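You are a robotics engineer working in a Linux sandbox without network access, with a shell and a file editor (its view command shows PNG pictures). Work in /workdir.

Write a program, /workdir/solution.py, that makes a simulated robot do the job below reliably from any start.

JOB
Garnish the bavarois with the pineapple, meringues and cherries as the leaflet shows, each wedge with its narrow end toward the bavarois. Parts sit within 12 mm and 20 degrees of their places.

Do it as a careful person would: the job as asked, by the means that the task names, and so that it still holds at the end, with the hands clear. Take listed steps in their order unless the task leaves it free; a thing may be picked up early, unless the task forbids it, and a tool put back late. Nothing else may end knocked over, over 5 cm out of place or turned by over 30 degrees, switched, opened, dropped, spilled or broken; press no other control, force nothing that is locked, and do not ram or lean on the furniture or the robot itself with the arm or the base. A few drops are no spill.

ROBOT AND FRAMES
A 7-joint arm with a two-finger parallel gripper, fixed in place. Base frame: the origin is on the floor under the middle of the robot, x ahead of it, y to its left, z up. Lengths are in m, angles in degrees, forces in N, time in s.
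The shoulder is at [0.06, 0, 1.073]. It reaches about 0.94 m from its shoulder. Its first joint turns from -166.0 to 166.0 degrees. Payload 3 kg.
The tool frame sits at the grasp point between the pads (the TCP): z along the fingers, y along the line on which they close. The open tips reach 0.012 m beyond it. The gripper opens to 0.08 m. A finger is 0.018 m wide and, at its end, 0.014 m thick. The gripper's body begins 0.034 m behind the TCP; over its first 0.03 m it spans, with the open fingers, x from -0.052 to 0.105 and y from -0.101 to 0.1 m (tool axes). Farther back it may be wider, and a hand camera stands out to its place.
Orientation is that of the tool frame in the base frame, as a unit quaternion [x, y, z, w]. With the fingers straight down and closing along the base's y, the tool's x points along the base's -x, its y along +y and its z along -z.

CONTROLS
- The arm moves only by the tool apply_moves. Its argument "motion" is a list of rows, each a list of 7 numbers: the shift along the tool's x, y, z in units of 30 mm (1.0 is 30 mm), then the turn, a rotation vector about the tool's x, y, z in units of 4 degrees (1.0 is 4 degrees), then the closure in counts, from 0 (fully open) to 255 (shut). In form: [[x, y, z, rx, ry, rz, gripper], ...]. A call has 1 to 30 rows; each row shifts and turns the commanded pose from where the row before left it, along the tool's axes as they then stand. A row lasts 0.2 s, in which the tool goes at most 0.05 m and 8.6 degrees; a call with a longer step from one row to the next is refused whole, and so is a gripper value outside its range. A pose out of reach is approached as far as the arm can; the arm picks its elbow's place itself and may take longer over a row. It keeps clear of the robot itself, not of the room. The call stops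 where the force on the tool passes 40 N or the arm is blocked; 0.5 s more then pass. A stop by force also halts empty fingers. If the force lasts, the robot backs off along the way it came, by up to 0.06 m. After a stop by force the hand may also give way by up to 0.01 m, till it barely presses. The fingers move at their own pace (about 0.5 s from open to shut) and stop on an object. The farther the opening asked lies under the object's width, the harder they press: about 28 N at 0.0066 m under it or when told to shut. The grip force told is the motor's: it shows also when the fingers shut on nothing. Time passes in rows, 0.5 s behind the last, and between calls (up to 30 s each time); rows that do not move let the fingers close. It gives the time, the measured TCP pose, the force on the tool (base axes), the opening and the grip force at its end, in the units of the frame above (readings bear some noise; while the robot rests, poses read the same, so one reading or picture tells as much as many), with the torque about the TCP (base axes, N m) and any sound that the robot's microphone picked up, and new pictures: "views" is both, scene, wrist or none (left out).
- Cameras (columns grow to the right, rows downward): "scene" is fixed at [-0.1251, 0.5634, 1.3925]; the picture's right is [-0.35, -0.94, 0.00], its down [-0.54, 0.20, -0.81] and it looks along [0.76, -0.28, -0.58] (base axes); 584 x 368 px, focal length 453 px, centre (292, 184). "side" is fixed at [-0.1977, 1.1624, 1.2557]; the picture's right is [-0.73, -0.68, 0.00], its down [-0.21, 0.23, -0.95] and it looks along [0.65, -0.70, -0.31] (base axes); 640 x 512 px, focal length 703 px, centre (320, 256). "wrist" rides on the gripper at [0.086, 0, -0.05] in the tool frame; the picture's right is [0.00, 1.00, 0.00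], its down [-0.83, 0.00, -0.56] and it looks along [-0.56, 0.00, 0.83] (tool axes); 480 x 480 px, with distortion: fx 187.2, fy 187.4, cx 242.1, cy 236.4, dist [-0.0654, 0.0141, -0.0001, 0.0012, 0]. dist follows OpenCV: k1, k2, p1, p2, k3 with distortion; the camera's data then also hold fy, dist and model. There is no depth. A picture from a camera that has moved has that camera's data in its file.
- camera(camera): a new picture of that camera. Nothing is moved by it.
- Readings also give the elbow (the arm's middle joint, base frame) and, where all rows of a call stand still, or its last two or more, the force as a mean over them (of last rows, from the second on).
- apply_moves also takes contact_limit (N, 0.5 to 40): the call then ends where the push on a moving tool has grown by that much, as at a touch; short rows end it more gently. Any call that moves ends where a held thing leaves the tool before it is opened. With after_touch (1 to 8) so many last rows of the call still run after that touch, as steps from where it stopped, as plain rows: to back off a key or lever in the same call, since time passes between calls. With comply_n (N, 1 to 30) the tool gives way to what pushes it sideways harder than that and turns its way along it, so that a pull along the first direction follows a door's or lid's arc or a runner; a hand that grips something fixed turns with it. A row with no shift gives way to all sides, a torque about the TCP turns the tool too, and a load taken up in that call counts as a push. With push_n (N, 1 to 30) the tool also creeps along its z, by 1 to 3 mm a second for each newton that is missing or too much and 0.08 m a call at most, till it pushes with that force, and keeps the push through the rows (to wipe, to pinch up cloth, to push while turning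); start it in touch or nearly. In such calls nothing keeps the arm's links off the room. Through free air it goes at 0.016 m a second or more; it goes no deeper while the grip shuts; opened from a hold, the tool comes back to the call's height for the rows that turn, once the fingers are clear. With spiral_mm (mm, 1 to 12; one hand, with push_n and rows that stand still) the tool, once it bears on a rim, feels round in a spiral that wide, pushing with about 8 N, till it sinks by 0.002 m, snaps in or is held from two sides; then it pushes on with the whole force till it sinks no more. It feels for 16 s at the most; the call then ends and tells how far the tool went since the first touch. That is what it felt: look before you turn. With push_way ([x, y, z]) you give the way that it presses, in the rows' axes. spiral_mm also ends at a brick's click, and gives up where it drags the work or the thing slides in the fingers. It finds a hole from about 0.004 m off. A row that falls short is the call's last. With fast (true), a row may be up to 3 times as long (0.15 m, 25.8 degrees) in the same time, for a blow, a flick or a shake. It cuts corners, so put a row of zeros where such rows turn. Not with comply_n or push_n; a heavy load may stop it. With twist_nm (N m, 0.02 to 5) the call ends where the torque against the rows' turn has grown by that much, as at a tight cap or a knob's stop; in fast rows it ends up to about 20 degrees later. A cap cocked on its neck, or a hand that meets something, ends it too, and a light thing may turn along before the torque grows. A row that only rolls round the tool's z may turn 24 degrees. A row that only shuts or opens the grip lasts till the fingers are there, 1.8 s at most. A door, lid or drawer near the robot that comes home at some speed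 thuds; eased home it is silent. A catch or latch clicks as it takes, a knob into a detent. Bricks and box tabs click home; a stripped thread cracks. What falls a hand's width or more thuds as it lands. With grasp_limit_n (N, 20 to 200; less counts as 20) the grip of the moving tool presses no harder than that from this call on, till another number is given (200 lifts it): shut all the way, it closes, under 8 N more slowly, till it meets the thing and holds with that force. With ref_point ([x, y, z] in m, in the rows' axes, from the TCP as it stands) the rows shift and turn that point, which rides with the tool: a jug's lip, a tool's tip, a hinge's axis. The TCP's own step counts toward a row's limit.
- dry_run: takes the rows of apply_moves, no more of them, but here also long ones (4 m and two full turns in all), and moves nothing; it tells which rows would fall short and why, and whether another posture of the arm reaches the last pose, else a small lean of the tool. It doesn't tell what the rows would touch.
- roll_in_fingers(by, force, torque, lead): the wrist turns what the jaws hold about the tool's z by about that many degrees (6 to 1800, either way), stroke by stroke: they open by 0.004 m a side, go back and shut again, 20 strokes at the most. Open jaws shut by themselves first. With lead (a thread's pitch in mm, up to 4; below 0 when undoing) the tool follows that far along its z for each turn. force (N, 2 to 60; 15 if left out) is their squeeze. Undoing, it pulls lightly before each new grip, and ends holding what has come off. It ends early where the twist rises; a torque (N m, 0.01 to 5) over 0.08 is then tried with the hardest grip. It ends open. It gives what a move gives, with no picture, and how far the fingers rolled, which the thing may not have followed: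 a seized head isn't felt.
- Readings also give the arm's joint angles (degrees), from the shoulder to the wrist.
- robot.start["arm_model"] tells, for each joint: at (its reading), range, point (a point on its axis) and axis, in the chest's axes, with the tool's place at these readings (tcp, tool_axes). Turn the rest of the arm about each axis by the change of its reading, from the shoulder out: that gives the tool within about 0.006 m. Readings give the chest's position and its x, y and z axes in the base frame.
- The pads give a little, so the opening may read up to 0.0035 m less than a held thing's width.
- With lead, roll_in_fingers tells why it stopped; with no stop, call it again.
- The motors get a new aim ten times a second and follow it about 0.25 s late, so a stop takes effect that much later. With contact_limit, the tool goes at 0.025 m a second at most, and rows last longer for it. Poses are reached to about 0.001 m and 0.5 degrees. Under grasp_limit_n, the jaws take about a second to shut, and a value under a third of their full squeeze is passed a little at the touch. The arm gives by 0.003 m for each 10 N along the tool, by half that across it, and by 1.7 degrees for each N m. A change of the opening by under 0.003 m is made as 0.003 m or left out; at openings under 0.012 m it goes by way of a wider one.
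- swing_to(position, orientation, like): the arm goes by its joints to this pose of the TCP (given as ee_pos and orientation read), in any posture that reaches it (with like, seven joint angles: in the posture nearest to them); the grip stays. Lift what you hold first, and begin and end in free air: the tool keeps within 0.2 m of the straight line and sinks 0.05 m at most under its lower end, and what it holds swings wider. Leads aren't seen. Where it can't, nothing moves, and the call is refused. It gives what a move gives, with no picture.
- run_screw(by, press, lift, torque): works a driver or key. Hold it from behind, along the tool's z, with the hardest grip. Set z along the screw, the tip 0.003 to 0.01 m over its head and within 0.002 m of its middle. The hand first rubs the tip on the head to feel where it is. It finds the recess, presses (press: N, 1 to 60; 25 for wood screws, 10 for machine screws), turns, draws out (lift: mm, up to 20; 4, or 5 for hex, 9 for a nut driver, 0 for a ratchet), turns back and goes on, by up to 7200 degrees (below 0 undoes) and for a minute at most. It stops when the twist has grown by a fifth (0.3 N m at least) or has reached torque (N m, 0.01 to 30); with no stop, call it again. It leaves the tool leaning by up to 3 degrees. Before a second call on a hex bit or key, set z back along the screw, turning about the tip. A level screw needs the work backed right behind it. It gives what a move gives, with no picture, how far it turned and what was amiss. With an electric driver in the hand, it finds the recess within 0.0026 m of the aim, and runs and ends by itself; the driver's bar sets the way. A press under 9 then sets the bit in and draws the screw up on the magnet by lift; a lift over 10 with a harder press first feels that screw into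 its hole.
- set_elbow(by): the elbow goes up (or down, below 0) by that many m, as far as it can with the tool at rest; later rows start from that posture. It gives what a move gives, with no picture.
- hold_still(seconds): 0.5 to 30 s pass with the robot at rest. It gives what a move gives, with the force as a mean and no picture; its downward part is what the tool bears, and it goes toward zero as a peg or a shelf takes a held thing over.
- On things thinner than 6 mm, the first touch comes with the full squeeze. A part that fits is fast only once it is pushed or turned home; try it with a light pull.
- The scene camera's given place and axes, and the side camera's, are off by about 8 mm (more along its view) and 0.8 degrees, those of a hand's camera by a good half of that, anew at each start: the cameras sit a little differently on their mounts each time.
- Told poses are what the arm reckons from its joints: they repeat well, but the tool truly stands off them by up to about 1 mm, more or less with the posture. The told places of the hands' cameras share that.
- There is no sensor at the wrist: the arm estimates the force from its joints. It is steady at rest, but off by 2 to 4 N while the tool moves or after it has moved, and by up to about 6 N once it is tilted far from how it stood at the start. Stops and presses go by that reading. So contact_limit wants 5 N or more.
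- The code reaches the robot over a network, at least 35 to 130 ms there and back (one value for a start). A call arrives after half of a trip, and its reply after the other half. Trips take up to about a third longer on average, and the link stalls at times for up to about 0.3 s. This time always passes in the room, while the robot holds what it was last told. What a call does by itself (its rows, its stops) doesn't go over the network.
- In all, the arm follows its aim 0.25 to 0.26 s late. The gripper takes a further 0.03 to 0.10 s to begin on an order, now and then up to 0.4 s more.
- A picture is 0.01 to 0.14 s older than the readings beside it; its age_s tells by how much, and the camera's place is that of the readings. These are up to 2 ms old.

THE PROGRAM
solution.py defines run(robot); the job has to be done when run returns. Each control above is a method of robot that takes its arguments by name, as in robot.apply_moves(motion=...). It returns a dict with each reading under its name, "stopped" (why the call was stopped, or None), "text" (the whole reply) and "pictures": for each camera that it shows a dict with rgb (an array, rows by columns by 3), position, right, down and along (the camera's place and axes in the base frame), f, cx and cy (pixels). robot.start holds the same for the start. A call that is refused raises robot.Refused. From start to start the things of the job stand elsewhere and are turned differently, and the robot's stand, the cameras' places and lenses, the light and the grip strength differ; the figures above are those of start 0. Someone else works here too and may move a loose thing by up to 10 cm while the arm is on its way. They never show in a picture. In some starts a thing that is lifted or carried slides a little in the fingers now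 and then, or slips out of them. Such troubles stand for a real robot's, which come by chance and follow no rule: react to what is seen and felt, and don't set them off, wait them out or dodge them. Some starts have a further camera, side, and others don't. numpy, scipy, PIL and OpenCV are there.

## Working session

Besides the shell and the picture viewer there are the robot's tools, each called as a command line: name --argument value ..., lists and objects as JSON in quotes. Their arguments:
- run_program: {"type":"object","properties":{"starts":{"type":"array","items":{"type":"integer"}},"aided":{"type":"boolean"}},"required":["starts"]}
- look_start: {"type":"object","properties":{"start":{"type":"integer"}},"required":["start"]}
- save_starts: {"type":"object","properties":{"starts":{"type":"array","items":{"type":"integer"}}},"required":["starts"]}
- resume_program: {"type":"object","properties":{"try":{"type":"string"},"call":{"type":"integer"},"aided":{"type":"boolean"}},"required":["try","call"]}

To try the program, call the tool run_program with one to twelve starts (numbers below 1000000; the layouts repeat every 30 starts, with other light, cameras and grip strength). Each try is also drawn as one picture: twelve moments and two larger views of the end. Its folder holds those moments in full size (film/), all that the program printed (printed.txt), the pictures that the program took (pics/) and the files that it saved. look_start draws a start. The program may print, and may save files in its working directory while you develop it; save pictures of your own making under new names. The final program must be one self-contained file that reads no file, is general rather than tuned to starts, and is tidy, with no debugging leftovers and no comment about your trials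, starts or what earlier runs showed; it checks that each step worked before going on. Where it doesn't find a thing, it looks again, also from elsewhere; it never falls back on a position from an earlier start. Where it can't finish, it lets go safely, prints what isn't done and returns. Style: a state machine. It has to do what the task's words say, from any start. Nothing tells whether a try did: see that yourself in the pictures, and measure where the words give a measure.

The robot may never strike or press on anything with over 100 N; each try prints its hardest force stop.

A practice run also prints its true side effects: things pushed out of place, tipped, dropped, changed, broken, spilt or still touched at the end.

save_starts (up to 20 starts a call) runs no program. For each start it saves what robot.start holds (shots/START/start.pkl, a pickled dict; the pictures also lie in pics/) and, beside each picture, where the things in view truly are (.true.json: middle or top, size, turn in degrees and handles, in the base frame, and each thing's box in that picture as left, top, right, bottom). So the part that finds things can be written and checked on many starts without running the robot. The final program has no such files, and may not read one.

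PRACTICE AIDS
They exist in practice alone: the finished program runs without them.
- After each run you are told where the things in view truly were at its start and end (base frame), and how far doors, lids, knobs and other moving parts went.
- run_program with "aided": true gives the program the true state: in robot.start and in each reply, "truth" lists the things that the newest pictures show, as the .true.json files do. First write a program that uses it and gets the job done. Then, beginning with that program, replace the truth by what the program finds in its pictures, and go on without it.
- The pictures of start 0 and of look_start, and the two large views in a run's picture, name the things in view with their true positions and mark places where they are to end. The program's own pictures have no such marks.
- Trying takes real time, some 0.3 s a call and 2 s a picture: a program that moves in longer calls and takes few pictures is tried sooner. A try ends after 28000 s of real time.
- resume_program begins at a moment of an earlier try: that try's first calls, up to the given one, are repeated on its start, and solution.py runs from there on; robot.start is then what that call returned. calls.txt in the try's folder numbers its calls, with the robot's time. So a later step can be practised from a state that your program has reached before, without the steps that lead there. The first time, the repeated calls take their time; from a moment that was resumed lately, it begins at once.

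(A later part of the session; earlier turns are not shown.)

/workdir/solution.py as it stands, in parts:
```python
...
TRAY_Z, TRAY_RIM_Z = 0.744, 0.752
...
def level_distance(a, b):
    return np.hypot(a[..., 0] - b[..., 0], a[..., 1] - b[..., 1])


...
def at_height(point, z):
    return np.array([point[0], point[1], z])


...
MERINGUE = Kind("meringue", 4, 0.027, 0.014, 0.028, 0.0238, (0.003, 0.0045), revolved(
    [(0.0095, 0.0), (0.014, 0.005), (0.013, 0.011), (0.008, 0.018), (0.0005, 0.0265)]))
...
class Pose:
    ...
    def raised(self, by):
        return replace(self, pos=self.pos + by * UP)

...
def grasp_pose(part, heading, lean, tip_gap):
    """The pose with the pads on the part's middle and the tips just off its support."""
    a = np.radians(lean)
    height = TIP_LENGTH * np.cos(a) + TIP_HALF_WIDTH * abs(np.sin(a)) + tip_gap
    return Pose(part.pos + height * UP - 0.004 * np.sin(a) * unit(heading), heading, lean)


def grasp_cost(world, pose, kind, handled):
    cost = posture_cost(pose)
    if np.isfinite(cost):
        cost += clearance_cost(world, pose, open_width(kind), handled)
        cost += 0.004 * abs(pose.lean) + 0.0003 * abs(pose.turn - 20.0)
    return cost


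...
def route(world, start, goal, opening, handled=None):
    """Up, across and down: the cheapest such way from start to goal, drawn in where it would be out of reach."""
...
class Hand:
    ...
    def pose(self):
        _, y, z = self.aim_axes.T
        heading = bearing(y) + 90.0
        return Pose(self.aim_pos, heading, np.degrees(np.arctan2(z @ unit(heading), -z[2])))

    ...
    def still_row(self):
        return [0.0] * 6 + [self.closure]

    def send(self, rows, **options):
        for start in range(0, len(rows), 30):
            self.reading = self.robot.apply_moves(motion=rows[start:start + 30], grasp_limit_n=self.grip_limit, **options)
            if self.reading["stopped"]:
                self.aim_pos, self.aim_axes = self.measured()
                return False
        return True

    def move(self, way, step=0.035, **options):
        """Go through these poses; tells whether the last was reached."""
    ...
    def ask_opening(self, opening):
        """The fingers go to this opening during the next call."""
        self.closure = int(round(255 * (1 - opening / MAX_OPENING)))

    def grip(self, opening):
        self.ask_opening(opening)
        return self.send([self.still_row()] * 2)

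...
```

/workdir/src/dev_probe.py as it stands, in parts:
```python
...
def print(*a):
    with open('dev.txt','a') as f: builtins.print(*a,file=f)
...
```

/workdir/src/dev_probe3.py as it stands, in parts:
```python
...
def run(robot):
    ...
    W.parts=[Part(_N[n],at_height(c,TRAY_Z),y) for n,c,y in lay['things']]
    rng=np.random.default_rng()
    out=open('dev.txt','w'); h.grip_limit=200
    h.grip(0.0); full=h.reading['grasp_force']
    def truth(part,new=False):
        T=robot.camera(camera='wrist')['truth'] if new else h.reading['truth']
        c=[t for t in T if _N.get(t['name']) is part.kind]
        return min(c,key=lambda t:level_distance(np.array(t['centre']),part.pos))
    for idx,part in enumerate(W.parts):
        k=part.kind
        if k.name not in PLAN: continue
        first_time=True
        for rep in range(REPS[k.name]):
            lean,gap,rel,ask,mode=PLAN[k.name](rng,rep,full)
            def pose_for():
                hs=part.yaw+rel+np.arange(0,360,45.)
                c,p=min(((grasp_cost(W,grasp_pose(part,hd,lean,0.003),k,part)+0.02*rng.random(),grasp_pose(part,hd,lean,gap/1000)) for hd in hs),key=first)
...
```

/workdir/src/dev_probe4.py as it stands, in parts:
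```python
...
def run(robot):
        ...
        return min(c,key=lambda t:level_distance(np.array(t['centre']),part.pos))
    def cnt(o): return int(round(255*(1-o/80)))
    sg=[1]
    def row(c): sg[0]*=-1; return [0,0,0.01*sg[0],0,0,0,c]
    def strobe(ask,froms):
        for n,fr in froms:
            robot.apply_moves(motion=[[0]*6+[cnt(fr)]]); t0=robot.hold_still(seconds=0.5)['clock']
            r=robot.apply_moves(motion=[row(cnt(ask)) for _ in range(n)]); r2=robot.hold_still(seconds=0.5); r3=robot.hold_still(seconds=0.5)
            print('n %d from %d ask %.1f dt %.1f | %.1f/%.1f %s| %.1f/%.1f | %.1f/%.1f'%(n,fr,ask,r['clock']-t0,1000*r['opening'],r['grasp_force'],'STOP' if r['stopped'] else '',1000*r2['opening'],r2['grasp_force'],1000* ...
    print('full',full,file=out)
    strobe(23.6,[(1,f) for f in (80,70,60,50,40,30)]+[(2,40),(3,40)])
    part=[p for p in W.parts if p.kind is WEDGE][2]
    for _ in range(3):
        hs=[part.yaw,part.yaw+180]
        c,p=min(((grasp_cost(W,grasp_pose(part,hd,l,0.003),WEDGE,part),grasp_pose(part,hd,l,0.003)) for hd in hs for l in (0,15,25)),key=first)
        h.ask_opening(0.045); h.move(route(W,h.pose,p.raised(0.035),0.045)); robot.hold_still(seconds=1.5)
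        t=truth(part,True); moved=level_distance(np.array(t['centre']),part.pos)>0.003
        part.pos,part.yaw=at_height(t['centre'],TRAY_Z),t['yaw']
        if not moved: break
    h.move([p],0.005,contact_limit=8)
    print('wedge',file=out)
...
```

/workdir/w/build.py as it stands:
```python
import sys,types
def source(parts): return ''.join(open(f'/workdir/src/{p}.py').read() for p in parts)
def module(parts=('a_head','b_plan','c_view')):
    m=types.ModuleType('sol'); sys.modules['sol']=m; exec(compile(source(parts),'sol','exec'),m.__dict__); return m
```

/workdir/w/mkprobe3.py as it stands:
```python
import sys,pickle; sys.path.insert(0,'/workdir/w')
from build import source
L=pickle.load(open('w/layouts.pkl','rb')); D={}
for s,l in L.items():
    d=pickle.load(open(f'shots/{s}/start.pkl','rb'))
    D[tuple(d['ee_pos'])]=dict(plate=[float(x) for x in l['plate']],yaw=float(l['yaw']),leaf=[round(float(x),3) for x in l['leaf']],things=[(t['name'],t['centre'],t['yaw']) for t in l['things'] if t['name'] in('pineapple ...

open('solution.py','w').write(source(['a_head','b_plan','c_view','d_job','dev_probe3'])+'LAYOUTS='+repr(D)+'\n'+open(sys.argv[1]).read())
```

```bash
cd /workdir; python3 - <<'E'
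s=open('src/dev_probe3.py').read()
head=s[:s.index('    for idx,part in enumerate(W.parts):')]
body='''    def cnt(o): return int(round(255*(1-o/80)))
    def go(o,n=1):
        c0=h.reading['clock']; h.closure=cnt(o); h.send([h.still_row()]*n)
        return '%.1f:%.1f/%.1f%s%s'%(o,1000*h.opening,h.reading['grasp_force'],'S' if h.reading['stopped'] else '','L' if h.reading['clock']-c0>2.5 else '')
    print('full',full,file=out)
    for n,part in enumerate([p for p in W.parts if p.kind is MERINGUE]):
        ok=False
        for _ in range(3):
            c,p=min(((grasp_cost(W,grasp_pose(part,hd,l,0.003),MERINGUE,part),grasp_pose(part,hd,l,0.003)) for hd in np.arange(0,360,10.) for l in (15,25,35)),key=first)
            if not np.isfinite(c): break
            h.ask_opening(0.042); h.move(route(W,h.pose,p.raised(0.035),0.042)); robot.hold_still(seconds=1.5)
            t=truth(part,True); moved=level_distance(np.array(t['centre']),part.pos)>0.003
            part.pos,part.yaw=at_height(t['centre'],TRAY_Z),t['yaw']
            if not moved: ok=True; break
        if not ok: continue
        h.move([p],0.005)
        BODY(h,p,go,n,lambda:truth(part),out)
        h.grip(0.042); h.move([h.pose.raised(0.035)],0.02)
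'''
open('src/dev_probe5.py','w').write(head+body)
E
sed 's/dev_probe3/dev_probe5/' w/mkprobe3.py > w/mkprobe5.py; cat > /tmp/plan.py <<'E'
def BODY(h,p,go,n,truth,out):
    o=[]; last=99; touched=0
    for ask in np.arange(28.55,22.0,-0.3137):
        if touched>=3: break
        go(ask+5); s=go(ask); o.append(s)
        if h.reading['stopped']: break
        if h.reading['grasp_force']>0.35:
            z=truth()['centre'][2]; h.move([p.raised(0.01)],0.01); o.append('^%.0f(%.1f)'%(1000*(truth()['centre'][2]-z),h.reading['grasp_force'])); h.move([p],0.01)
            touched+=1
    print(n,' '.join(o),file=out,flush=True)
E
python3 w/mkprobe5.py /tmp/plan.py;  python3 -c "compile(open('/workdir/solution.py').read(),'s','exec')"
```

```text
(no output)
```

run_program --starts '[32,29,20,33]' --aided true

```text
start 32: the program ran to its end; ended at 135 s after 108 calls; force stops 0; side effects: none; picture: runs/025_start32/film.png
truly, at the start (base frame, m): pineapple ring middle [0.338, 0.486, 0.751], turned -66.0 degrees; pineapple wedge middle [0.218, 0.384, 0.752], turned -46.0 degrees; meringue middle [0.803, 0.035, 0.757], turned -46.0 degrees; cocktail cherry middle [0.718, -0.048, 0.753], turned -46.0 degrees; pineapple wedge middle [0.182, 0.467, 0.752], turned 34.0 degrees; meringue middle [0.741, 0.1, 0.757], turned -46.0 degrees; cocktail cherry middle [0.655, 0.017, 0.753], turned -46.0 degrees; pineapple wedge middle [0.284, 0.413, 0.752], turned 139.0 degrees; meringue middle [0.759, -0.008, 0.757], turned -46.0 degrees; cocktail cherry middle [0.679, -0.084, 0.753], turned -46.0 degrees; pineapple wedge middle [0.248, 0.496, 0.752], turned -126.0 degrees; meringue middle [0.696, 0.057, 0.757], turned -46.0 degrees; cocktail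 cherry middle [0.617, -0.02, 0.753], turned -46.0 degrees; baking tray middle [0.269, 0.456, 0.746], turned -66.0 degrees; leaflet middle [0.616, 0.546, 0.873], turned -55.0 degrees; bavarois middle [0.518, 0.214, 0.779], turned -45.0 degrees
truly, at the end (base frame, m): pineapple ring middle [0.338, 0.486, 0.751], turned -66.0 degrees; pineapple wedge middle [0.218, 0.384, 0.752], turned -46.0 degrees; meringue middle [0.803, 0.035, 0.757], turned -46.0 degrees; cocktail cherry middle [0.718, -0.048, 0.753], turned -46.0 degrees; pineapple wedge middle [0.182, 0.467, 0.752], turned 34.0 degrees; meringue middle [0.74, 0.1, 0.757], turned -46.0 degrees; cocktail cherry middle [0.655, 0.017, 0.753], turned -46.0 degrees; pineapple wedge middle [0.284, 0.413, 0.752], turned 139.0 degrees; meringue middle [0.759, -0.008, 0.757], turned -48.0 degrees; cocktail cherry middle [0.679, -0.084, 0.753], turned -46.0 degrees; pineapple wedge middle [0.248, 0.496, 0.752], turned -126.0 degrees; meringue middle [0.696, 0.057, 0.757], turned -45.0 degrees; cocktail cherry middle [0.617, -0.02, 0.753], turned -46.0 degrees; baking tray middle [0.711, 0.008, 0.746], turned -46.0 degrees; bavarois middle [0.518, 0.214, 0.779], turned -45.0 degrees

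start 29: the program ran to its end; ended at 136 s after 116 calls; force stops 0; side effects: none; picture: runs/025_start29/film.png
truly, at the start (base frame, m): pineapple ring middle [0.417, 0.478, 0.751], turned -35.0 degrees; pineapple wedge middle [0.366, 0.329, 0.752], turned -15.0 degrees; meringue middle [0.887, 0.057, 0.757], turned -40.0 degrees; cocktail cherry middle [0.811, -0.034, 0.753], turned -40.0 degrees; pineapple wedge middle [0.293, 0.382, 0.752], turned 65.0 degrees; meringue middle [0.818, 0.115, 0.757], turned -40.0 degrees; cocktail cherry middle [0.742, 0.024, 0.753], turned -40.0 degrees; pineapple wedge middle [0.408, 0.388, 0.752], turned 170.0 degrees; meringue middle [0.848, 0.01, 0.757], turned -40.0 degrees; cocktail cherry middle [0.777, -0.075, 0.753], turned -40.0 degrees; pineapple wedge middle [0.335, 0.44, 0.752], turned -95.0 degrees; meringue middle [0.778, 0.067, 0.757], turned -40.0 degrees; cocktail cherry middle [0.708, -0.017, 0.753], turned -40.0 degrees; baking tray middle [0.373, 0.417, 0.746], turned -35.0 degrees
truly, at the end (base frame, m): pineapple ring middle [0.417, 0.478, 0.751], turned -35.0 degrees; pineapple wedge middle [0.366, 0.329, 0.752], turned -15.0 degrees; meringue middle [0.887, 0.057, 0.757], turned -38.0 degrees; cocktail cherry middle [0.811, -0.034, 0.753], turned -40.0 degrees; pineapple wedge middle [0.293, 0.382, 0.752], turned 65.0 degrees; meringue middle [0.819, 0.116, 0.757], turned -38.0 degrees; cocktail cherry middle [0.742, 0.024, 0.753], turned -40.0 degrees; pineapple wedge middle [0.408, 0.388, 0.752], turned 170.0 degrees; meringue middle [0.848, 0.009, 0.757], turned -39.0 degrees; cocktail cherry middle [0.777, -0.075, 0.753], turned -40.0 degrees; pineapple wedge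 middle [0.335, 0.44, 0.752], turned -95.0 degrees; meringue middle [0.779, 0.066, 0.757], turned -40.0 degrees; cocktail cherry middle [0.708, -0.017, 0.753], turned -40.0 degrees; baking tray middle [0.798, 0.021, 0.746], turned -40.0 degrees; bavarois middle [0.589, 0.214, 0.779], turned -45.0 degrees

start 20: the program ran to its end; ended at 102 s after 86 calls; force stops 0; side effects: none; picture: runs/025_start20/film.png
truly, at the start (base frame, m): pineapple ring middle [0.028, 0.672, 0.751], turned -2.0 degrees; pineapple wedge middle [0.068, 0.521, 0.752], turned 18.0 degrees; meringue middle [0.696, 0.621, 0.757], turned -3.0 degrees; cocktail cherry middle [0.69, 0.502, 0.753], turned -3.0 degrees; pineapple wedge middle [-0.021, 0.523, 0.752], turned 98.0 degrees; meringue middle [0.606, 0.625, 0.757], turned -3.0 degrees; cocktail cherry middle [0.601, 0.506, 0.753], turned -3.0 degrees; pineapple wedge middle [0.071, 0.593, 0.752], turned -157.0 degrees; meringue middle [0.693, 0.559, 0.757], turned -3.0 degrees; cocktail cherry middle [0.688, 0.449, 0.753], turned -3.0 degrees; pineapple wedge middle [-0.019, 0.595, 0.752], turned -62.0 degrees; meringue middle [0.603, 0.563, 0.757], turned -3.0 degrees; cocktail cherry middle [0.598, 0.453, 0.753], turned -3.0 degrees; bavarois middle [0.365, 0.568, 0.779], turned 0.0 degrees
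truly, at the end (base frame, m): pineapple ring middle [0.028, 0.672, 0.751], turned -2.0 degrees; pineapple wedge middle [0.068, 0.521, 0.752], turned 18.0 degrees; meringue middle [0.696, 0.621, 0.757], turned -3.0 degrees; cocktail cherry middle [0.69, 0.502, 0.753], turned -3.0 degrees; pineapple wedge middle [-0.021, 0.523, 0.752], turned 98.0 degrees; meringue middle [0.606, 0.624, 0.757], turned -2.0 degrees; cocktail cherry middle [0.601, 0.506, 0.753], turned -3.0 degrees; pineapple wedge middle [0.071, 0.593, 0.752], turned -157.0 degrees; meringue middle [0.694, 0.559, 0.757], turned -2.0 degrees; cocktail cherry middle [0.688, 0.449, 0.753], turned -3.0 degrees; pineapple wedge middle [-0.019, 0.595, 0.752], turned -62.0 degrees; meringue middle [0.602, 0.563, 0.757], turned -2.0 degrees; cocktail cherry middle [0.598, 0.453, 0.753], turned -3.0 degrees; baking tray middle [0.647, 0.538, 0.746], turned -3.0 degrees; bavarois middle [0.365, 0.568, 0.779], turned 0.0 degrees

start 33: the program ran to its end; ended at 151 s after 130 calls; force stops 0; side effects: none; picture: runs/025_start33/film.png
truly, at the start (base frame, m): pineapple ring middle [0.111, 0.56, 0.751], turned -4.0 degrees; pineapple wedge middle [0.147, 0.408, 0.752], turned 16.0 degrees; meringue middle [0.69, 0.549, 0.757], turned 15.0 degrees; cocktail cherry middle [0.722, 0.434, 0.753], turned 15.0 degrees; pineapple wedge middle [0.057, 0.413, 0.752], turned 96.0 degrees; meringue middle [0.603, 0.525, 0.757], turned 15.0 degrees; cocktail cherry middle [0.635, 0.41, 0.753], turned 15.0 degrees; pineapple wedge middle [0.151, 0.479, 0.752], turned -159.0 degrees; meringue middle [0.707, 0.489, 0.757], turned 15.0 degrees; cocktail cherry middle [0.736, 0.383, 0.753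], turned 15.0 degrees; pineapple wedge middle [0.061, 0.485, 0.752], turned -64.0 degrees; meringue middle [0.62, 0.465, 0.757], turned 15.0 degrees; cocktail cherry middle [0.649, 0.359, 0.753], turned 15.0 degrees
truly, at the end (base frame, m): pineapple ring middle [0.111, 0.56, 0.751], turned -4.0 degrees; pineapple wedge middle [0.147, 0.408, 0.752], turned 16.0 degrees; meringue middle [0.691, 0.549, 0.757], turned 17.0 degrees; cocktail cherry middle [0.722, 0.434, 0.753], turned 15.0 degrees; pineapple wedge middle [0.057, 0.413, 0.752], turned 96.0 degrees; meringue middle [0.604, 0.525, 0.757], turned 15.0 degrees; cocktail cherry middle [0.635, 0.41, 0.753], turned 15.0 degrees; pineapple wedge middle [0.151, 0.479, 0.752], turned -159.0 degrees; meringue middle [0.706, 0.489, 0.757], turned 15.0 degrees; cocktail cherry middle [0.736, 0.383, 0.753], turned 15.0 degrees; pineapple wedge middle [0.061, 0.485, 0.752], turned -64.0 degrees; meringue middle [0.62, 0.466, 0.757], turned 15.0 degrees; cocktail cherry middle [0.649, 0.359, 0.753], turned 15.0 degrees; baking tray middle [0.669, 0.455, 0.746], turned 15.0 degrees; bavarois middle [0.365, 0.468, 0.779], turned 0.0 degrees
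```

```bash
cd /workdir; for d in runs/025*; do echo $d; cat $d/dev.txt; done
```

```text
runs/025_start20
full 30.9
1 28.6:28.5/0.0 28.2:28.5/0.1 27.9:27.5/0.1 27.6:27.5/0.0 27.3:27.5/0.1 27.0:27.0/2.8 ^10(1.8) 26.7:26.0/7.4 ^9(7.0) 26.4:26.7/2.5 ^9(2.8)
2 28.6:28.5/0.1 28.2:28.5/0.1 27.9:27.5/0.1 27.6:27.5/0.0 27.3:27.5/0.0 27.0:27.0/1.3 ^9(1.9) 26.7:26.0/6.9 ^10(7.0) 26.4:26.7/3.3 ^10(3.1)
3 28.6:28.8/0.0 28.2:27.8/0.1 27.9:27.8/0.0 27.6:27.8/0.1 27.3:27.8/0.0 27.0:27.0/0.9 ^11(1.3) 26.7:26.0/7.2 ^9(7.1) 26.4:26.7/3.1 ^10(2.9)
runs/025_start29
full 31.1
0 28.6:28.2/0.2 28.2:28.2/0.1 27.9:28.2/0.0 27.6:27.1/0.1 27.3:27.1/0.1 27.0:27.1/0.1 26.7:26.7/2.1 ^9(1.8) 26.4:25.8/7.8 ^10(7.6) 26.0:26.4/2.2 ^10(2.2)
1 28.6:28.3/0.0 28.2:28.3/0.0 27.9:28.3/0.2 27.6:27.4/0.1 27.3:27.4/0.1 27.0:27.4/0.0 26.7:26.8/1.9 ^9(2.4) 26.4:26.6/2.7 ^10(2.9) 26.0:26.4/3.7 ^9(3.0)
2 28.6:28.3/0.0 28.2:28.3/0.0 27.9:28.3/0.1 27.6:27.4/0.1 27.3:27.4/0.1 27.0:27.4/0.0 26.7:26.7/1.6 ^9(1.1) 26.4:25.6/6.8 ^9(7.0) 26.0:26.2/2.2 ^9(2.6)
3 28.6:28.3/0.0 28.2:28.3/0.2 27.9:28.3/0.1 27.6:27.6/1.0 ^9(1.3) 27.3:26.6/7.5 ^9(7.1) 27.0:27.3/2.7 ^9(3.2)
runs/025_start32
full 34.0
0 28.6:29.0/0.0 28.2:28.1/0.1 27.9:28.1/0.0 27.6:28.1/0.0L 27.3:27.6/1.9 ^10(1.7) 27.0:27.1/2.7 ^10(3.0) 26.7:27.1/3.5 ^11(3.8)
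1 28.6:28.1/0.1 28.2:28.1/0.2 27.9:28.1/0.1 27.6:28.1/0.0 27.3:27.6/1.8 ^9(1.3) 27.0:26.5/7.6 ^10(7.1) 26.7:27.1/3.1 ^10(3.2)
2 28.6:28.1/0.0 28.2:28.1/0.0 27.9:28.1/0.0 27.6:28.1/0.1 27.3:27.1/0.4 ^9(0.6) 27.0:27.4/0.7L ^8(0.0) 26.7:26.7/2.6 ^9(1.9)
3 28.6:28.8/0.0 28.2:28.8/0.1 27.9:27.6/0.1 27.6:27.6/0.0 27.3:27.6/0.0 27.0:26.9/1.3 ^10(1.3) 26.7:26.9/0.5L ^10(0.0) 26.4:26.5/2.9 ^10(2.3)
runs/025_start33
full 17.4
0 28.6:28.2/0.0 28.2:28.2/0.1 27.9:28.2/0.1 27.6:28.2/0.2 27.3:27.3/0.3 27.0:27.3/0.0 26.7:26.7/1.5 ^10(1.0) 26.4:26.4/0.0 26.0:26.4/0.0 25.7:25.5/0.0 25.4:25.5/0.1 25.1:25.5/0.1 24.8:24.6/0.2 24.5:24.6/0.0 24.2:24.6/0.1L 23.8:24.3/1.3 ^10(1.1) 23.5:24.0/1.4 ^10(1.9)
1 28.6:29.1/0.1 28.2:27.9/0.0 27.9:27.9/0.0 27.6:27.9/0.0 27.3:27.6/1.6 ^10(0.7) 27.0:27.6/2.2 ^10(1.7) 26.7:27.3/2.2 ^10(1.9)
2 28.6:28.5/0.1 28.2:28.5/0.0 27.9:27.3/0.2 27.6:27.3/0.1 27.3:27.3/0.1 27.0:27.3/0.1 26.7:27.0/1.1 ^9(0.5) 26.4:26.7/2.2 ^9(2.8) 26.0:26.7/2.0 ^10(2.0)
3 28.6:28.8/0.0 28.2:28.8/0.1 27.9:27.9/0.1 27.6:27.9/0.3 27.3:27.6/1.8 ^9(0.5) 27.0:27.3/2.1 ^8(1.4) 26.7:27.3/2.2 ^9(2.3)
```

```bash
cd /workdir && ls && wc -l src/* && cat src/a_head.py && cat src/d_job.py
```

```text
pics
runs
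shots
solution.py
src
start0
w
  164 src/a_head.py
  294 src/b_plan.py
  431 src/c_view.py
  349 src/d_job.py
  119 src/dev_aided.py
   92 src/dev_probe.py
   50 src/dev_probe2.py
   51 src/dev_probe3.py
   40 src/dev_probe4.py
   35 src/dev_probe5.py
   45 src/dev_wrap.py
 1670 total
"""Garnish the pineapple bavarois as its leaflet shows.

The leaflet's steps: four wedges on the plate between the hollows, narrow end
inward; four meringues on the plate in line with the hollows; the ring on the
middle of the top; a cherry in each hollow.

Lengths are in m and angles in degrees, in the base frame unless noted.
"""

from collections import Counter
from dataclasses import dataclass, field, replace
from enum import Enum, auto
from itertools import product

import cv2
import numpy as np
from scipy.ndimage import uniform_filter1d
from scipy.optimize import least_squares, linear_sum_assignment
from scipy.spatial.transform import Rotation

# --------------------------------------------------------------------------
# The things of the job
# --------------------------------------------------------------------------

TABLE_Z = 0.740
TRAY_Z, TRAY_RIM_Z = 0.744, 0.752
TRAY_HALF = np.array([0.100, 0.125])
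PLATE_Z, PLATE_RIM_Z = 0.748, 0.755
PLATE_WELL_RADIUS, PLATE_RADIUS = 0.114, 0.132
TOP_Z, TOP_RADIUS, FOOT_RADIUS = 0.818, 0.061, 0.081
GARNISH_RADIUS = 0.098          # wedges and meringues, from the plate's middle
HOLLOW_RADIUS = 0.042           # hollows, from the plate's middle
HOLLOW_DEPTH = 0.002
LEAFLET_WIDTH, LEAFLET_LENGTH, LEAFLET_LEAN = 0.420, 0.297, 28.0
STAND_RADIUS = 0.28

PLACE_SLACK, TURN_SLACK = 0.007, 12.0       # well inside the 12 mm and 20 degrees allowed

UP = np.array([0.0, 0.0, 1.0])


def unit(angle):
    """The level unit vector(s) that point toward the given angle(s)."""
    a = np.radians(angle)
    return np.stack([np.cos(a), np.sin(a), np.zeros_like(a)], axis=-1)


def bearing(vector):
    return np.degrees(np.arctan2(vector[..., 1], vector[..., 0]))


def wrap(angle, low=-180.0):
    return (angle - low) % 360.0 + low


def level_distance(a, b):
    return np.hypot(a[..., 0] - b[..., 0], a[..., 1] - b[..., 1])


def first(pair):
    return pair[0]


def at_height(point, z):
    return np.array([point[0], point[1], z])


def revolved(profile):
    """Points on a body of revolution, from (radius, height) pairs."""
    circle = unit(np.arange(0.0, 360.0, 10.0))
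    return np.vstack([r * circle + z * UP for r, z in profile])


@dataclass(frozen=True, eq=False)
class Kind:
    """A kind of garnish. Its frame has the origin in the middle of its foot."""
    name: str
    count: int
    height: float
    radius: float       # of an upright cylinder that holds it
    width: float        # between the pads
    squeeze_to: float   # the opening to ask for; a brittle part gets a light pinch
    tip_gaps: tuple     # heights of the fingertips over its foot at which it holds well
    hull: np.ndarray    # points whose convex hull is its shape


WEDGE = Kind("wedge", 4, 0.016, 0.017, 0.025, 0.0, (0.002, 0.005, 0.0095), np.array(   # x: toward the wide end
    [(x, side * y, z) for x, y in ((-0.011, 0.0067), (0.011, 0.0122))
     for side in (-1, 1) for z in (0.0, 0.016)]))
MERINGUE = Kind("meringue", 4, 0.027, 0.014, 0.028, 0.0238, (0.003, 0.0045), revolved(
    [(0.0095, 0.0), (0.014, 0.005), (0.013, 0.011), (0.008, 0.018), (0.0005, 0.0265)]))
RING = Kind("ring", 1, 0.015, 0.027, 0.052, 0.0, (0.004,), revolved(
    [(0.024, 0.0), (0.0265, 0.003), (0.0265, 0.011), (0.024, 0.014)]))
CHERRY = Kind("cherry", 4, 0.018, 0.010, 0.020, 0.0, (0.005,), revolved(
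    [(0.0096 * np.cos(a), 0.009 + 0.0094 * np.sin(a)) for a in np.radians(np.arange(-70, 71, 20))]))
STEPS = (WEDGE, MERINGUE, RING, CHERRY)


@dataclass(eq=False)
class Part:
    """A garnish, or a place for one."""
    kind: Kind
    pos: np.ndarray
    yaw: float = 0.0

    def matches(self, other, slack=PLACE_SLACK, turn_slack=TURN_SLACK):
        return (other.kind is self.kind and np.linalg.norm(other.pos - self.pos) < slack
                and (self.kind is not WEDGE or abs(wrap(other.yaw - self.yaw)) < turn_slack))


@dataclass(eq=False)
class Site:
    """Where a larger thing stands, and how it is turned."""
    pos: np.ndarray
    yaw: float = 0.0

    def local(self, points):
        offset = points - self.pos
        return offset @ unit(self.yaw), offset @ unit(self.yaw + 90.0)


@dataclass
class World:
    plate: Site = None      # yaw: toward one of the hollows
    leaflet: Site = None    # the middle of its lower edge; yaw: along that edge, to the right
    trays: list = field(default_factory=list)
    parts: list = field(default_factory=list)
    traces: list = field(default_factory=list)      # where parts were when they went missing

    def places(self, kind):
        """Where the leaflet shows the parts of this kind."""
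        middle = at_height(self.plate.pos, 0.0)
        if kind is RING:
            return [Part(kind, middle + TOP_Z * UP)]
        radius, z, turn = {WEDGE: (GARNISH_RADIUS, PLATE_Z, 45.0),
                           MERINGUE: (GARNISH_RADIUS, PLATE_Z, 0.0),
                           CHERRY: (HOLLOW_RADIUS, TOP_Z - HOLLOW_DEPTH, 0.0)}[kind]
        angles = self.plate.yaw + turn + 90.0 * np.arange(4)
        return [Part(kind, middle + radius * unit(a) + z * UP, a) for a in angles]

    def open_places(self, kind):
        return [place for place in self.places(kind) if not any(map(place.matches, self.parts))]

    def loose_parts(self, kind):
        return [part for part in self.parts if part.kind is kind and not any(map(part.matches, self.places(kind)))]

    def missing(self, kind):
        return kind.count - sum(part.kind is kind for part in self.parts)

    def could_hold(self, point):
        """Whether a part could rest here: not on a tray's rim and not on the robot's own stand."""
        on_rim = any(abs((np.abs(tray.local(point)) - TRAY_HALF).max() + 0.003) < 0.009 for tray in self.trays)
        return not on_rim and np.hypot(*point[:2]) > STAND_RADIUS

    def top_under(self, point):
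        """The height of the bavarois at this point."""
        return TOP_Z - HOLLOW_DEPTH * any(level_distance(point, hollow.pos) < 0.01 for hollow in self.places(CHERRY))

    def floor_under(self, point):
        """The height of the plate, tray or table at this point."""
        radius = level_distance(point, self.plate.pos)
        if radius < PLATE_RADIUS:
            return np.interp(radius, [PLATE_WELL_RADIUS - 0.005, PLATE_RADIUS], [PLATE_Z, PLATE_RIM_Z])
        return TRAY_Z if any((np.abs(tray.local(point)) < TRAY_HALF).all() for tray in self.trays) else TABLE_Z


# --------------------------------------------------------------------------
# Driving the robot
# --------------------------------------------------------------------------

FIRM_GRIP, NO_GRIP_LIMIT = 20, 200
TOUCH = 6.0


class Hand:
    """Moves the tool through Poses, works the grip and takes the hand camera's pictures."""

    def __init__(self, robot):
        self.robot, self.reading = robot, robot.start
        self.closure, self.grip_limit = 0, FIRM_GRIP
        self.mount = np.zeros(6)
        self.aim_pos, self.aim_axes = self.measured()

    def measured(self):
        return np.array(self.reading["ee_pos"], float), Rotation.from_quat(self.reading["orientation"]).as_matrix()

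    @property
    def pose(self):
        _, y, z = self.aim_axes.T
        heading = bearing(y) + 90.0
        return Pose(self.aim_pos, heading, np.degrees(np.arctan2(z @ unit(heading), -z[2])))

    @property
    def opening(self):
        return self.reading["opening"]

    def still_row(self):
        return [0.0] * 6 + [self.closure]

    def send(self, rows, **options):
        for start in range(0, len(rows), 30):
            self.reading = self.robot.apply_moves(motion=rows[start:start + 30], grasp_limit_n=self.grip_limit, **options)
            if self.reading["stopped"]:
                self.aim_pos, self.aim_axes = self.measured()
                return False
        return True

    def move(self, way, step=0.035, **options):
        """Go through these poses; tells whether the last was reached."""
        rows, pos, axes = [], self.aim_pos, self.aim_axes
        for start, goal in zip([self.pose] + way, way):
            for pose in interpolate(start, goal, step, 7.0):
                turn = Rotation.from_matrix(axes.T @ pose.axes).as_rotvec(degrees=True)
                rows.append([*map(float, axes.T @ (pose.pos - pos) / 0.03), *map(float, turn / 4.0), self.closure])
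                pos, axes = pose.pos, pose.axes
        if not self.send(rows + [self.still_row()], **options):
            return False
        true_pos, true_axes = self.measured()
        miss, skew = np.linalg.norm(true_pos - pos), np.degrees(Rotation.from_matrix(true_axes.T @ axes).magnitude())
        self.aim_pos, self.aim_axes = (true_pos, true_axes) if miss > 0.0015 or skew > 0.8 else (pos, axes)
        return miss < 0.004 and skew < 2.5

    def ask_opening(self, opening):
        """The fingers go to this opening during the next call."""
        self.closure = int(round(255 * (1 - opening / MAX_OPENING)))

    def grip(self, opening):
        self.ask_opening(opening)
        return self.send([self.still_row()] * 2)

    def close_on(self, kind):
        """Firm parts are held with the limited force. A brittle one is pinched by the opening, which is truer without it."""
        self.grip_limit = NO_GRIP_LIMIT if kind.squeeze_to else FIRM_GRIP
        self.grip(kind.squeeze_to)

    def holds(self, kind):
        return kind.width - 0.009 < self.opening < kind.width + 0.005 and self.reading["grasp_force"] > 1.5

    def look(self):
        picture = self.robot.camera(camera="wrist")["pictures"]
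        return wrist_view({**self.reading, "pictures": picture}, self.mount)


# --------------------------------------------------------------------------
# The job
# --------------------------------------------------------------------------

class State(Enum):
    FIND_PLATE = auto()
    MEASURE_PLATE = auto()
    FIND_TRAYS = auto()
    CHOOSE = auto()
    SEARCH = auto()
    APPROACH = auto()
    ALIGN = auto()
    GRASP = auto()
    CARRY = auto()
    PLACE = auto()
    INSPECT = auto()
    RECOVER = auto()
    FINISH = auto()
    DONE = auto()


MAX_VISITS = {State.FIND_PLATE: 3, State.FIND_TRAYS: 3, State.SEARCH: 12, State.APPROACH: 60,
              State.GRASP: 30, State.RECOVER: 15, State.INSPECT: 60}
SAFE_Z = 1.08                   # over everything on the table
TRAY_VIEW, PLATE_VIEW = 0.20, 0.27      # camera heights


class Job:
    """Each state is a method of the same name that gives the next state."""

    def __init__(self, robot):
        self.robot, self.hand, self.world = robot, Hand(robot), World()
        self.visits = Counter()
        self.kind = None            # of the step in hand
        self.transfer = None
        self.searched = False       # whether a search has failed since the last move of a part
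        self.overview = None

    def run(self):
        state = State.FIND_PLATE
        while state is not State.DONE:
            self.visits[state] += 1
            if self.visits[state] > MAX_VISITS.get(state, np.inf):
                state = State.FINISH
            try:
                state = getattr(self, state.name.lower())()
            except self.robot.Refused as refusal:
                print(f"The robot refused a call: {refusal}")
                state = State.DONE if state is State.FINISH else State.FINISH

    # ---- Moving and looking

    def travel(self, goal, opening, handled=None):
        return self.hand.move(route(self.world, self.hand.pose, goal, opening, handled))

    def look_from_afar(self, target, turn=0.0):
        self.hand.ask_opening(MAX_OPENING)
        goal = facing_back(at_height(target, SAFE_Z) - 0.16 * unit(bearing(target - SHOULDER)), turn)
        self.hand.move([self.hand.pose.at(max(SAFE_Z, self.hand.pose.pos[2])), goal])
        return self.hand.look()

    def look_down_at(self, target, height):
        """The picture from over this point, or None if the camera can't get there."""
        pose = vantage(self.world, self.hand.pose, at_height(target, TRAY_Z), height)
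        if pose is None:
            return None
        self.travel(pose, self.hand.opening)
        return self.hand.look()

    def survey(self, target, height):
        view = self.look_down_at(target, height)
        if view:
            observe(self.world, view)

    def sight_part(self, slack, turn_slack):
        """Look, and give the part of the transfer as far as is known now, if that is about where it was."""
        observe(self.world, self.hand.look())
        return next((part for part in self.world.parts if part.matches(self.transfer.part, slack, turn_slack)), None)

    def aim_at(self, part):
        """Shift the grasp along with a better measure of its part; tells whether it is still free."""
        old, pick = self.transfer.part, self.transfer.pick
        turn = wrap(part.yaw - old.yaw) if part.kind is WEDGE else 0.0
        pick = Pose(pick.pos + part.pos - old.pos, pick.heading + turn, pick.lean)
        self.transfer = replace(self.transfer, part=part, pick=pick)
        return np.isfinite(grasp_cost(self.world, pick, part.kind, part))

    # ---- Getting to know the table

    def find_plate(self):
        seen = [find_plate(View(picture), SHOULDER, 0.95) for picture in self.robot.start["pictures"].values()]
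        guesses = [middle for score, middle in sorted(seen, key=first, reverse=True) if score > PLATE_SCORE]
        for guess in guesses + [SHOULDER + 0.6 * unit(a) for a in (0.0, 45.0, 90.0, -45.0, -90.0)]:
            view = self.look_from_afar(guess)
            score, middle = find_plate(view, guess, 0.3)
            if score > PLATE_SCORE and level_distance(middle, guess) > 0.08:
                view = self.look_from_afar(middle)
                score, middle = find_plate(view, middle, 0.08)
            if score > PLATE_SCORE:
                self.world.plate, self.overview = Site(middle), view
                self.locate_leaflet()
                return State.MEASURE_PLATE
        return State.FINISH

    def locate_leaflet(self):
        for turn in (0.0, 40.0, -40.0):
            view = self.look_from_afar(self.world.plate.pos, turn) if turn else self.overview
            score, site = find_leaflet(view, self.world.plate)
            if score > LEAFLET_SCORE:
                self.world.leaflet = site
                return

    def measure_plate(self):
        """See the hollows from all sides, which also tells how the hand's camera truly sits."""
        sightings = []
        for turn, z in ((-80.0, 0.90), (0.0, 0.93), (90.0, 0.88), (180.0, 0.91)):
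            self.travel(facing_back(at_height(self.world.plate.pos, z), turn), MAX_OPENING)
            view = self.hand.look()
            hollows = find_hollows(view, self.world.plate.pos)
            if hollows:
                sightings.append((view, *hollows))
        if len(sightings) >= 3:
            mount, site, misfit = calibrate(sightings)
            if misfit < 1.0:
                self.hand.mount, self.world.plate = mount, site
                self.overview.mounted(mount)
                return State.FIND_TRAYS
        return State.FIND_PLATE

    def find_trays(self):
        """Each tray is looked for where the overview shows most of its garnishes."""
        world = self.world
        for hint in tray_hints(world, self.overview):
            if len(world.trays) == 2 or any(level_distance(hint, tray.pos) < 0.16 for tray in world.trays):
                continue
            view = self.look_down_at(hint, TRAY_VIEW + 0.04)
            score, tray = find_tray(view, hint) if view else (0.0, None)
            if score > TRAY_SCORE:
                world.trays.append(tray)
                self.survey(tray.pos, TRAY_VIEW)
        if len(world.trays) == 2:
            return State.CHOOSE
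        self.overview = self.look_from_afar(world.plate.pos, 50.0 * (-1) ** self.visits[State.FIND_TRAYS])
        return State.FIND_TRAYS

    # ---- Garnishing

    def choose(self):
        self.kind = next((kind for kind in STEPS if self.world.open_places(kind)), None)
        if self.kind is None:
            return State.FINISH
        if self.world.missing(self.kind) > 0 and not self.searched:
            return State.SEARCH
        self.transfer = plan_transfer(self.world, self.kind)
        return State.APPROACH if self.transfer else State.FINISH

    def search(self):
        """Look for a missing part: where it was last, on the plate and the trays, then all round."""
        world = self.world
        middle = world.plate.pos
        traces = [part.pos for part in reversed(world.traces) if part.kind is self.kind][:3]
        near = [(pos, height) for height in (TRAY_VIEW, 0.15) for pos in traces]
        trays = [(tray.pos, TRAY_VIEW) for tray in world.trays]
        sides = [(middle + 0.12 * unit(a), 0.17) for a in world.plate.yaw + np.arange(22.5, 360.0, 90.0)]
        table = [(middle + r * unit(a), PLATE_VIEW) for r in (0.25, 0.45) for a in np.arange(0.0, 360.0, 45.0)]
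        for target, height in near + trays + sides + table:
            if level_distance(target, SHOULDER) > 0.25:
                self.survey(target, height)
            if world.missing(self.kind) <= 0:
                return State.CHOOSE
        self.searched = True
        return State.CHOOSE

    def approach(self):
        opening = open_width(self.kind)
        self.hand.ask_opening(opening)
        if not self.travel(self.transfer.pick.raised(HOVER), opening):
            return State.RECOVER
        part = self.sight_part(0.006, 10.0)
        if part is None or part not in self.world.loose_parts(self.kind) or not self.aim_at(part):
            return State.CHOOSE
        return State.ALIGN

    def align(self):
        """From just over the part, check that it still lies where the last look showed it."""
        if not self.hand.move([self.transfer.pick.raised(self.kind.height + 0.004)], 0.015):
            return State.RECOVER
        before = self.transfer.part
        part = self.sight_part(0.004, 6.0)
        if part is not None:
            part.pos = (part.pos + before.pos) / 2
            if self.aim_at(part):
                return State.GRASP
        self.hand.move([self.hand.pose.raised(0.03)], 0.015)
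        return State.CHOOSE

    def grasp(self):
        hand, pick = self.hand, self.transfer.pick
        if not hand.move([pick], 0.004, contact_limit=TOUCH):
            return State.RECOVER
        hand.close_on(self.kind)
        if not hand.holds(self.kind):
            return State.RECOVER
        self.world.parts.remove(self.transfer.part)
        self.searched = False
        lifted = hand.move([pick.raised(0.025)], 0.012)
        return State.CARRY if lifted and hand.holds(self.kind) else State.RECOVER

    def carry(self):
        arrived = self.travel(self.transfer.put.raised(0.025), self.kind.width)
        return State.PLACE if arrived and self.hand.holds(self.kind) else State.RECOVER

    def place(self):
        hand, put = self.hand, self.transfer.put
        hand.look()
        hand.move([put.raised(0.0015)], 0.003, contact_limit=TOUCH)
        hand.grip(open_width(self.kind))
        self.world.parts.append(replace(self.transfer.place))
        hand.move([hand.pose.raised(0.04)], 0.015)
        return State.INSPECT

    def inspect(self):
        """From over the plate, check where it stands and where every part on it lies."""
        world, place = self.world, self.transfer.place
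        if level_distance(place.pos, world.plate.pos) > PLATE_RADIUS:
            self.survey(place.pos, TRAY_VIEW)
            return State.CHOOSE
        view = self.look_down_at(world.plate.pos, PLATE_VIEW) or self.hand.look()
        score, middle = find_plate(view, world.plate.pos, 0.15)
        if score > PLATE_SCORE and level_distance(middle, world.plate.pos) > 0.009:
            hollows = find_hollows(view, middle)
            world.plate = hollows[0] if hollows else Site(middle, world.plate.yaw)
            return State.INSPECT
        observe(world, view)
        return State.CHOOSE

    def recover(self):
        """After a stop, a failed grip or a slip: set down what is still held, rise and look again."""
        self.let_go()
        self.world.traces.append(Part(self.kind, self.hand.pose.pos))
        self.survey(self.hand.pose.pos, TRAY_VIEW)
        return State.CHOOSE

    def let_go(self):
        hand = self.hand
        if self.transfer and hand.holds(self.kind):
            pick = self.transfer.pick
            if level_distance(hand.pose.pos, pick.pos) > 0.005:
                self.travel(pick.raised(0.025), self.kind.width)
            hand.move([pick.raised(0.001)], 0.003, contact_limit=TOUCH)
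        hand.grip(open_width(self.kind) if self.kind else MAX_OPENING)
        hand.move([hand.pose.raised(0.04)], 0.015)

    def finish(self):
        """Leave the hand empty and clear of everything, and say what isn't done."""
        if self.world.plate is None:
            print("Not done: the bavarois was not found.")
            return State.DONE
        if self.kind and self.hand.holds(self.kind):
            self.let_go()
        if self.hand.pose.pos[2] < TOP_Z + 0.1:
            self.travel(facing_back(at_height(self.world.plate.pos, TOP_Z + 0.15)), self.hand.opening)
        undone = [f"{len(places)} of {kind.count} ({kind.name})" for kind in STEPS
                  if (places := self.world.open_places(kind))]
        print("Not done; still to be placed: " + ", ".join(undone) + "." if undone else "The bavarois is garnished.")
        return State.DONE


def run(robot):
    Job(robot).run()
```

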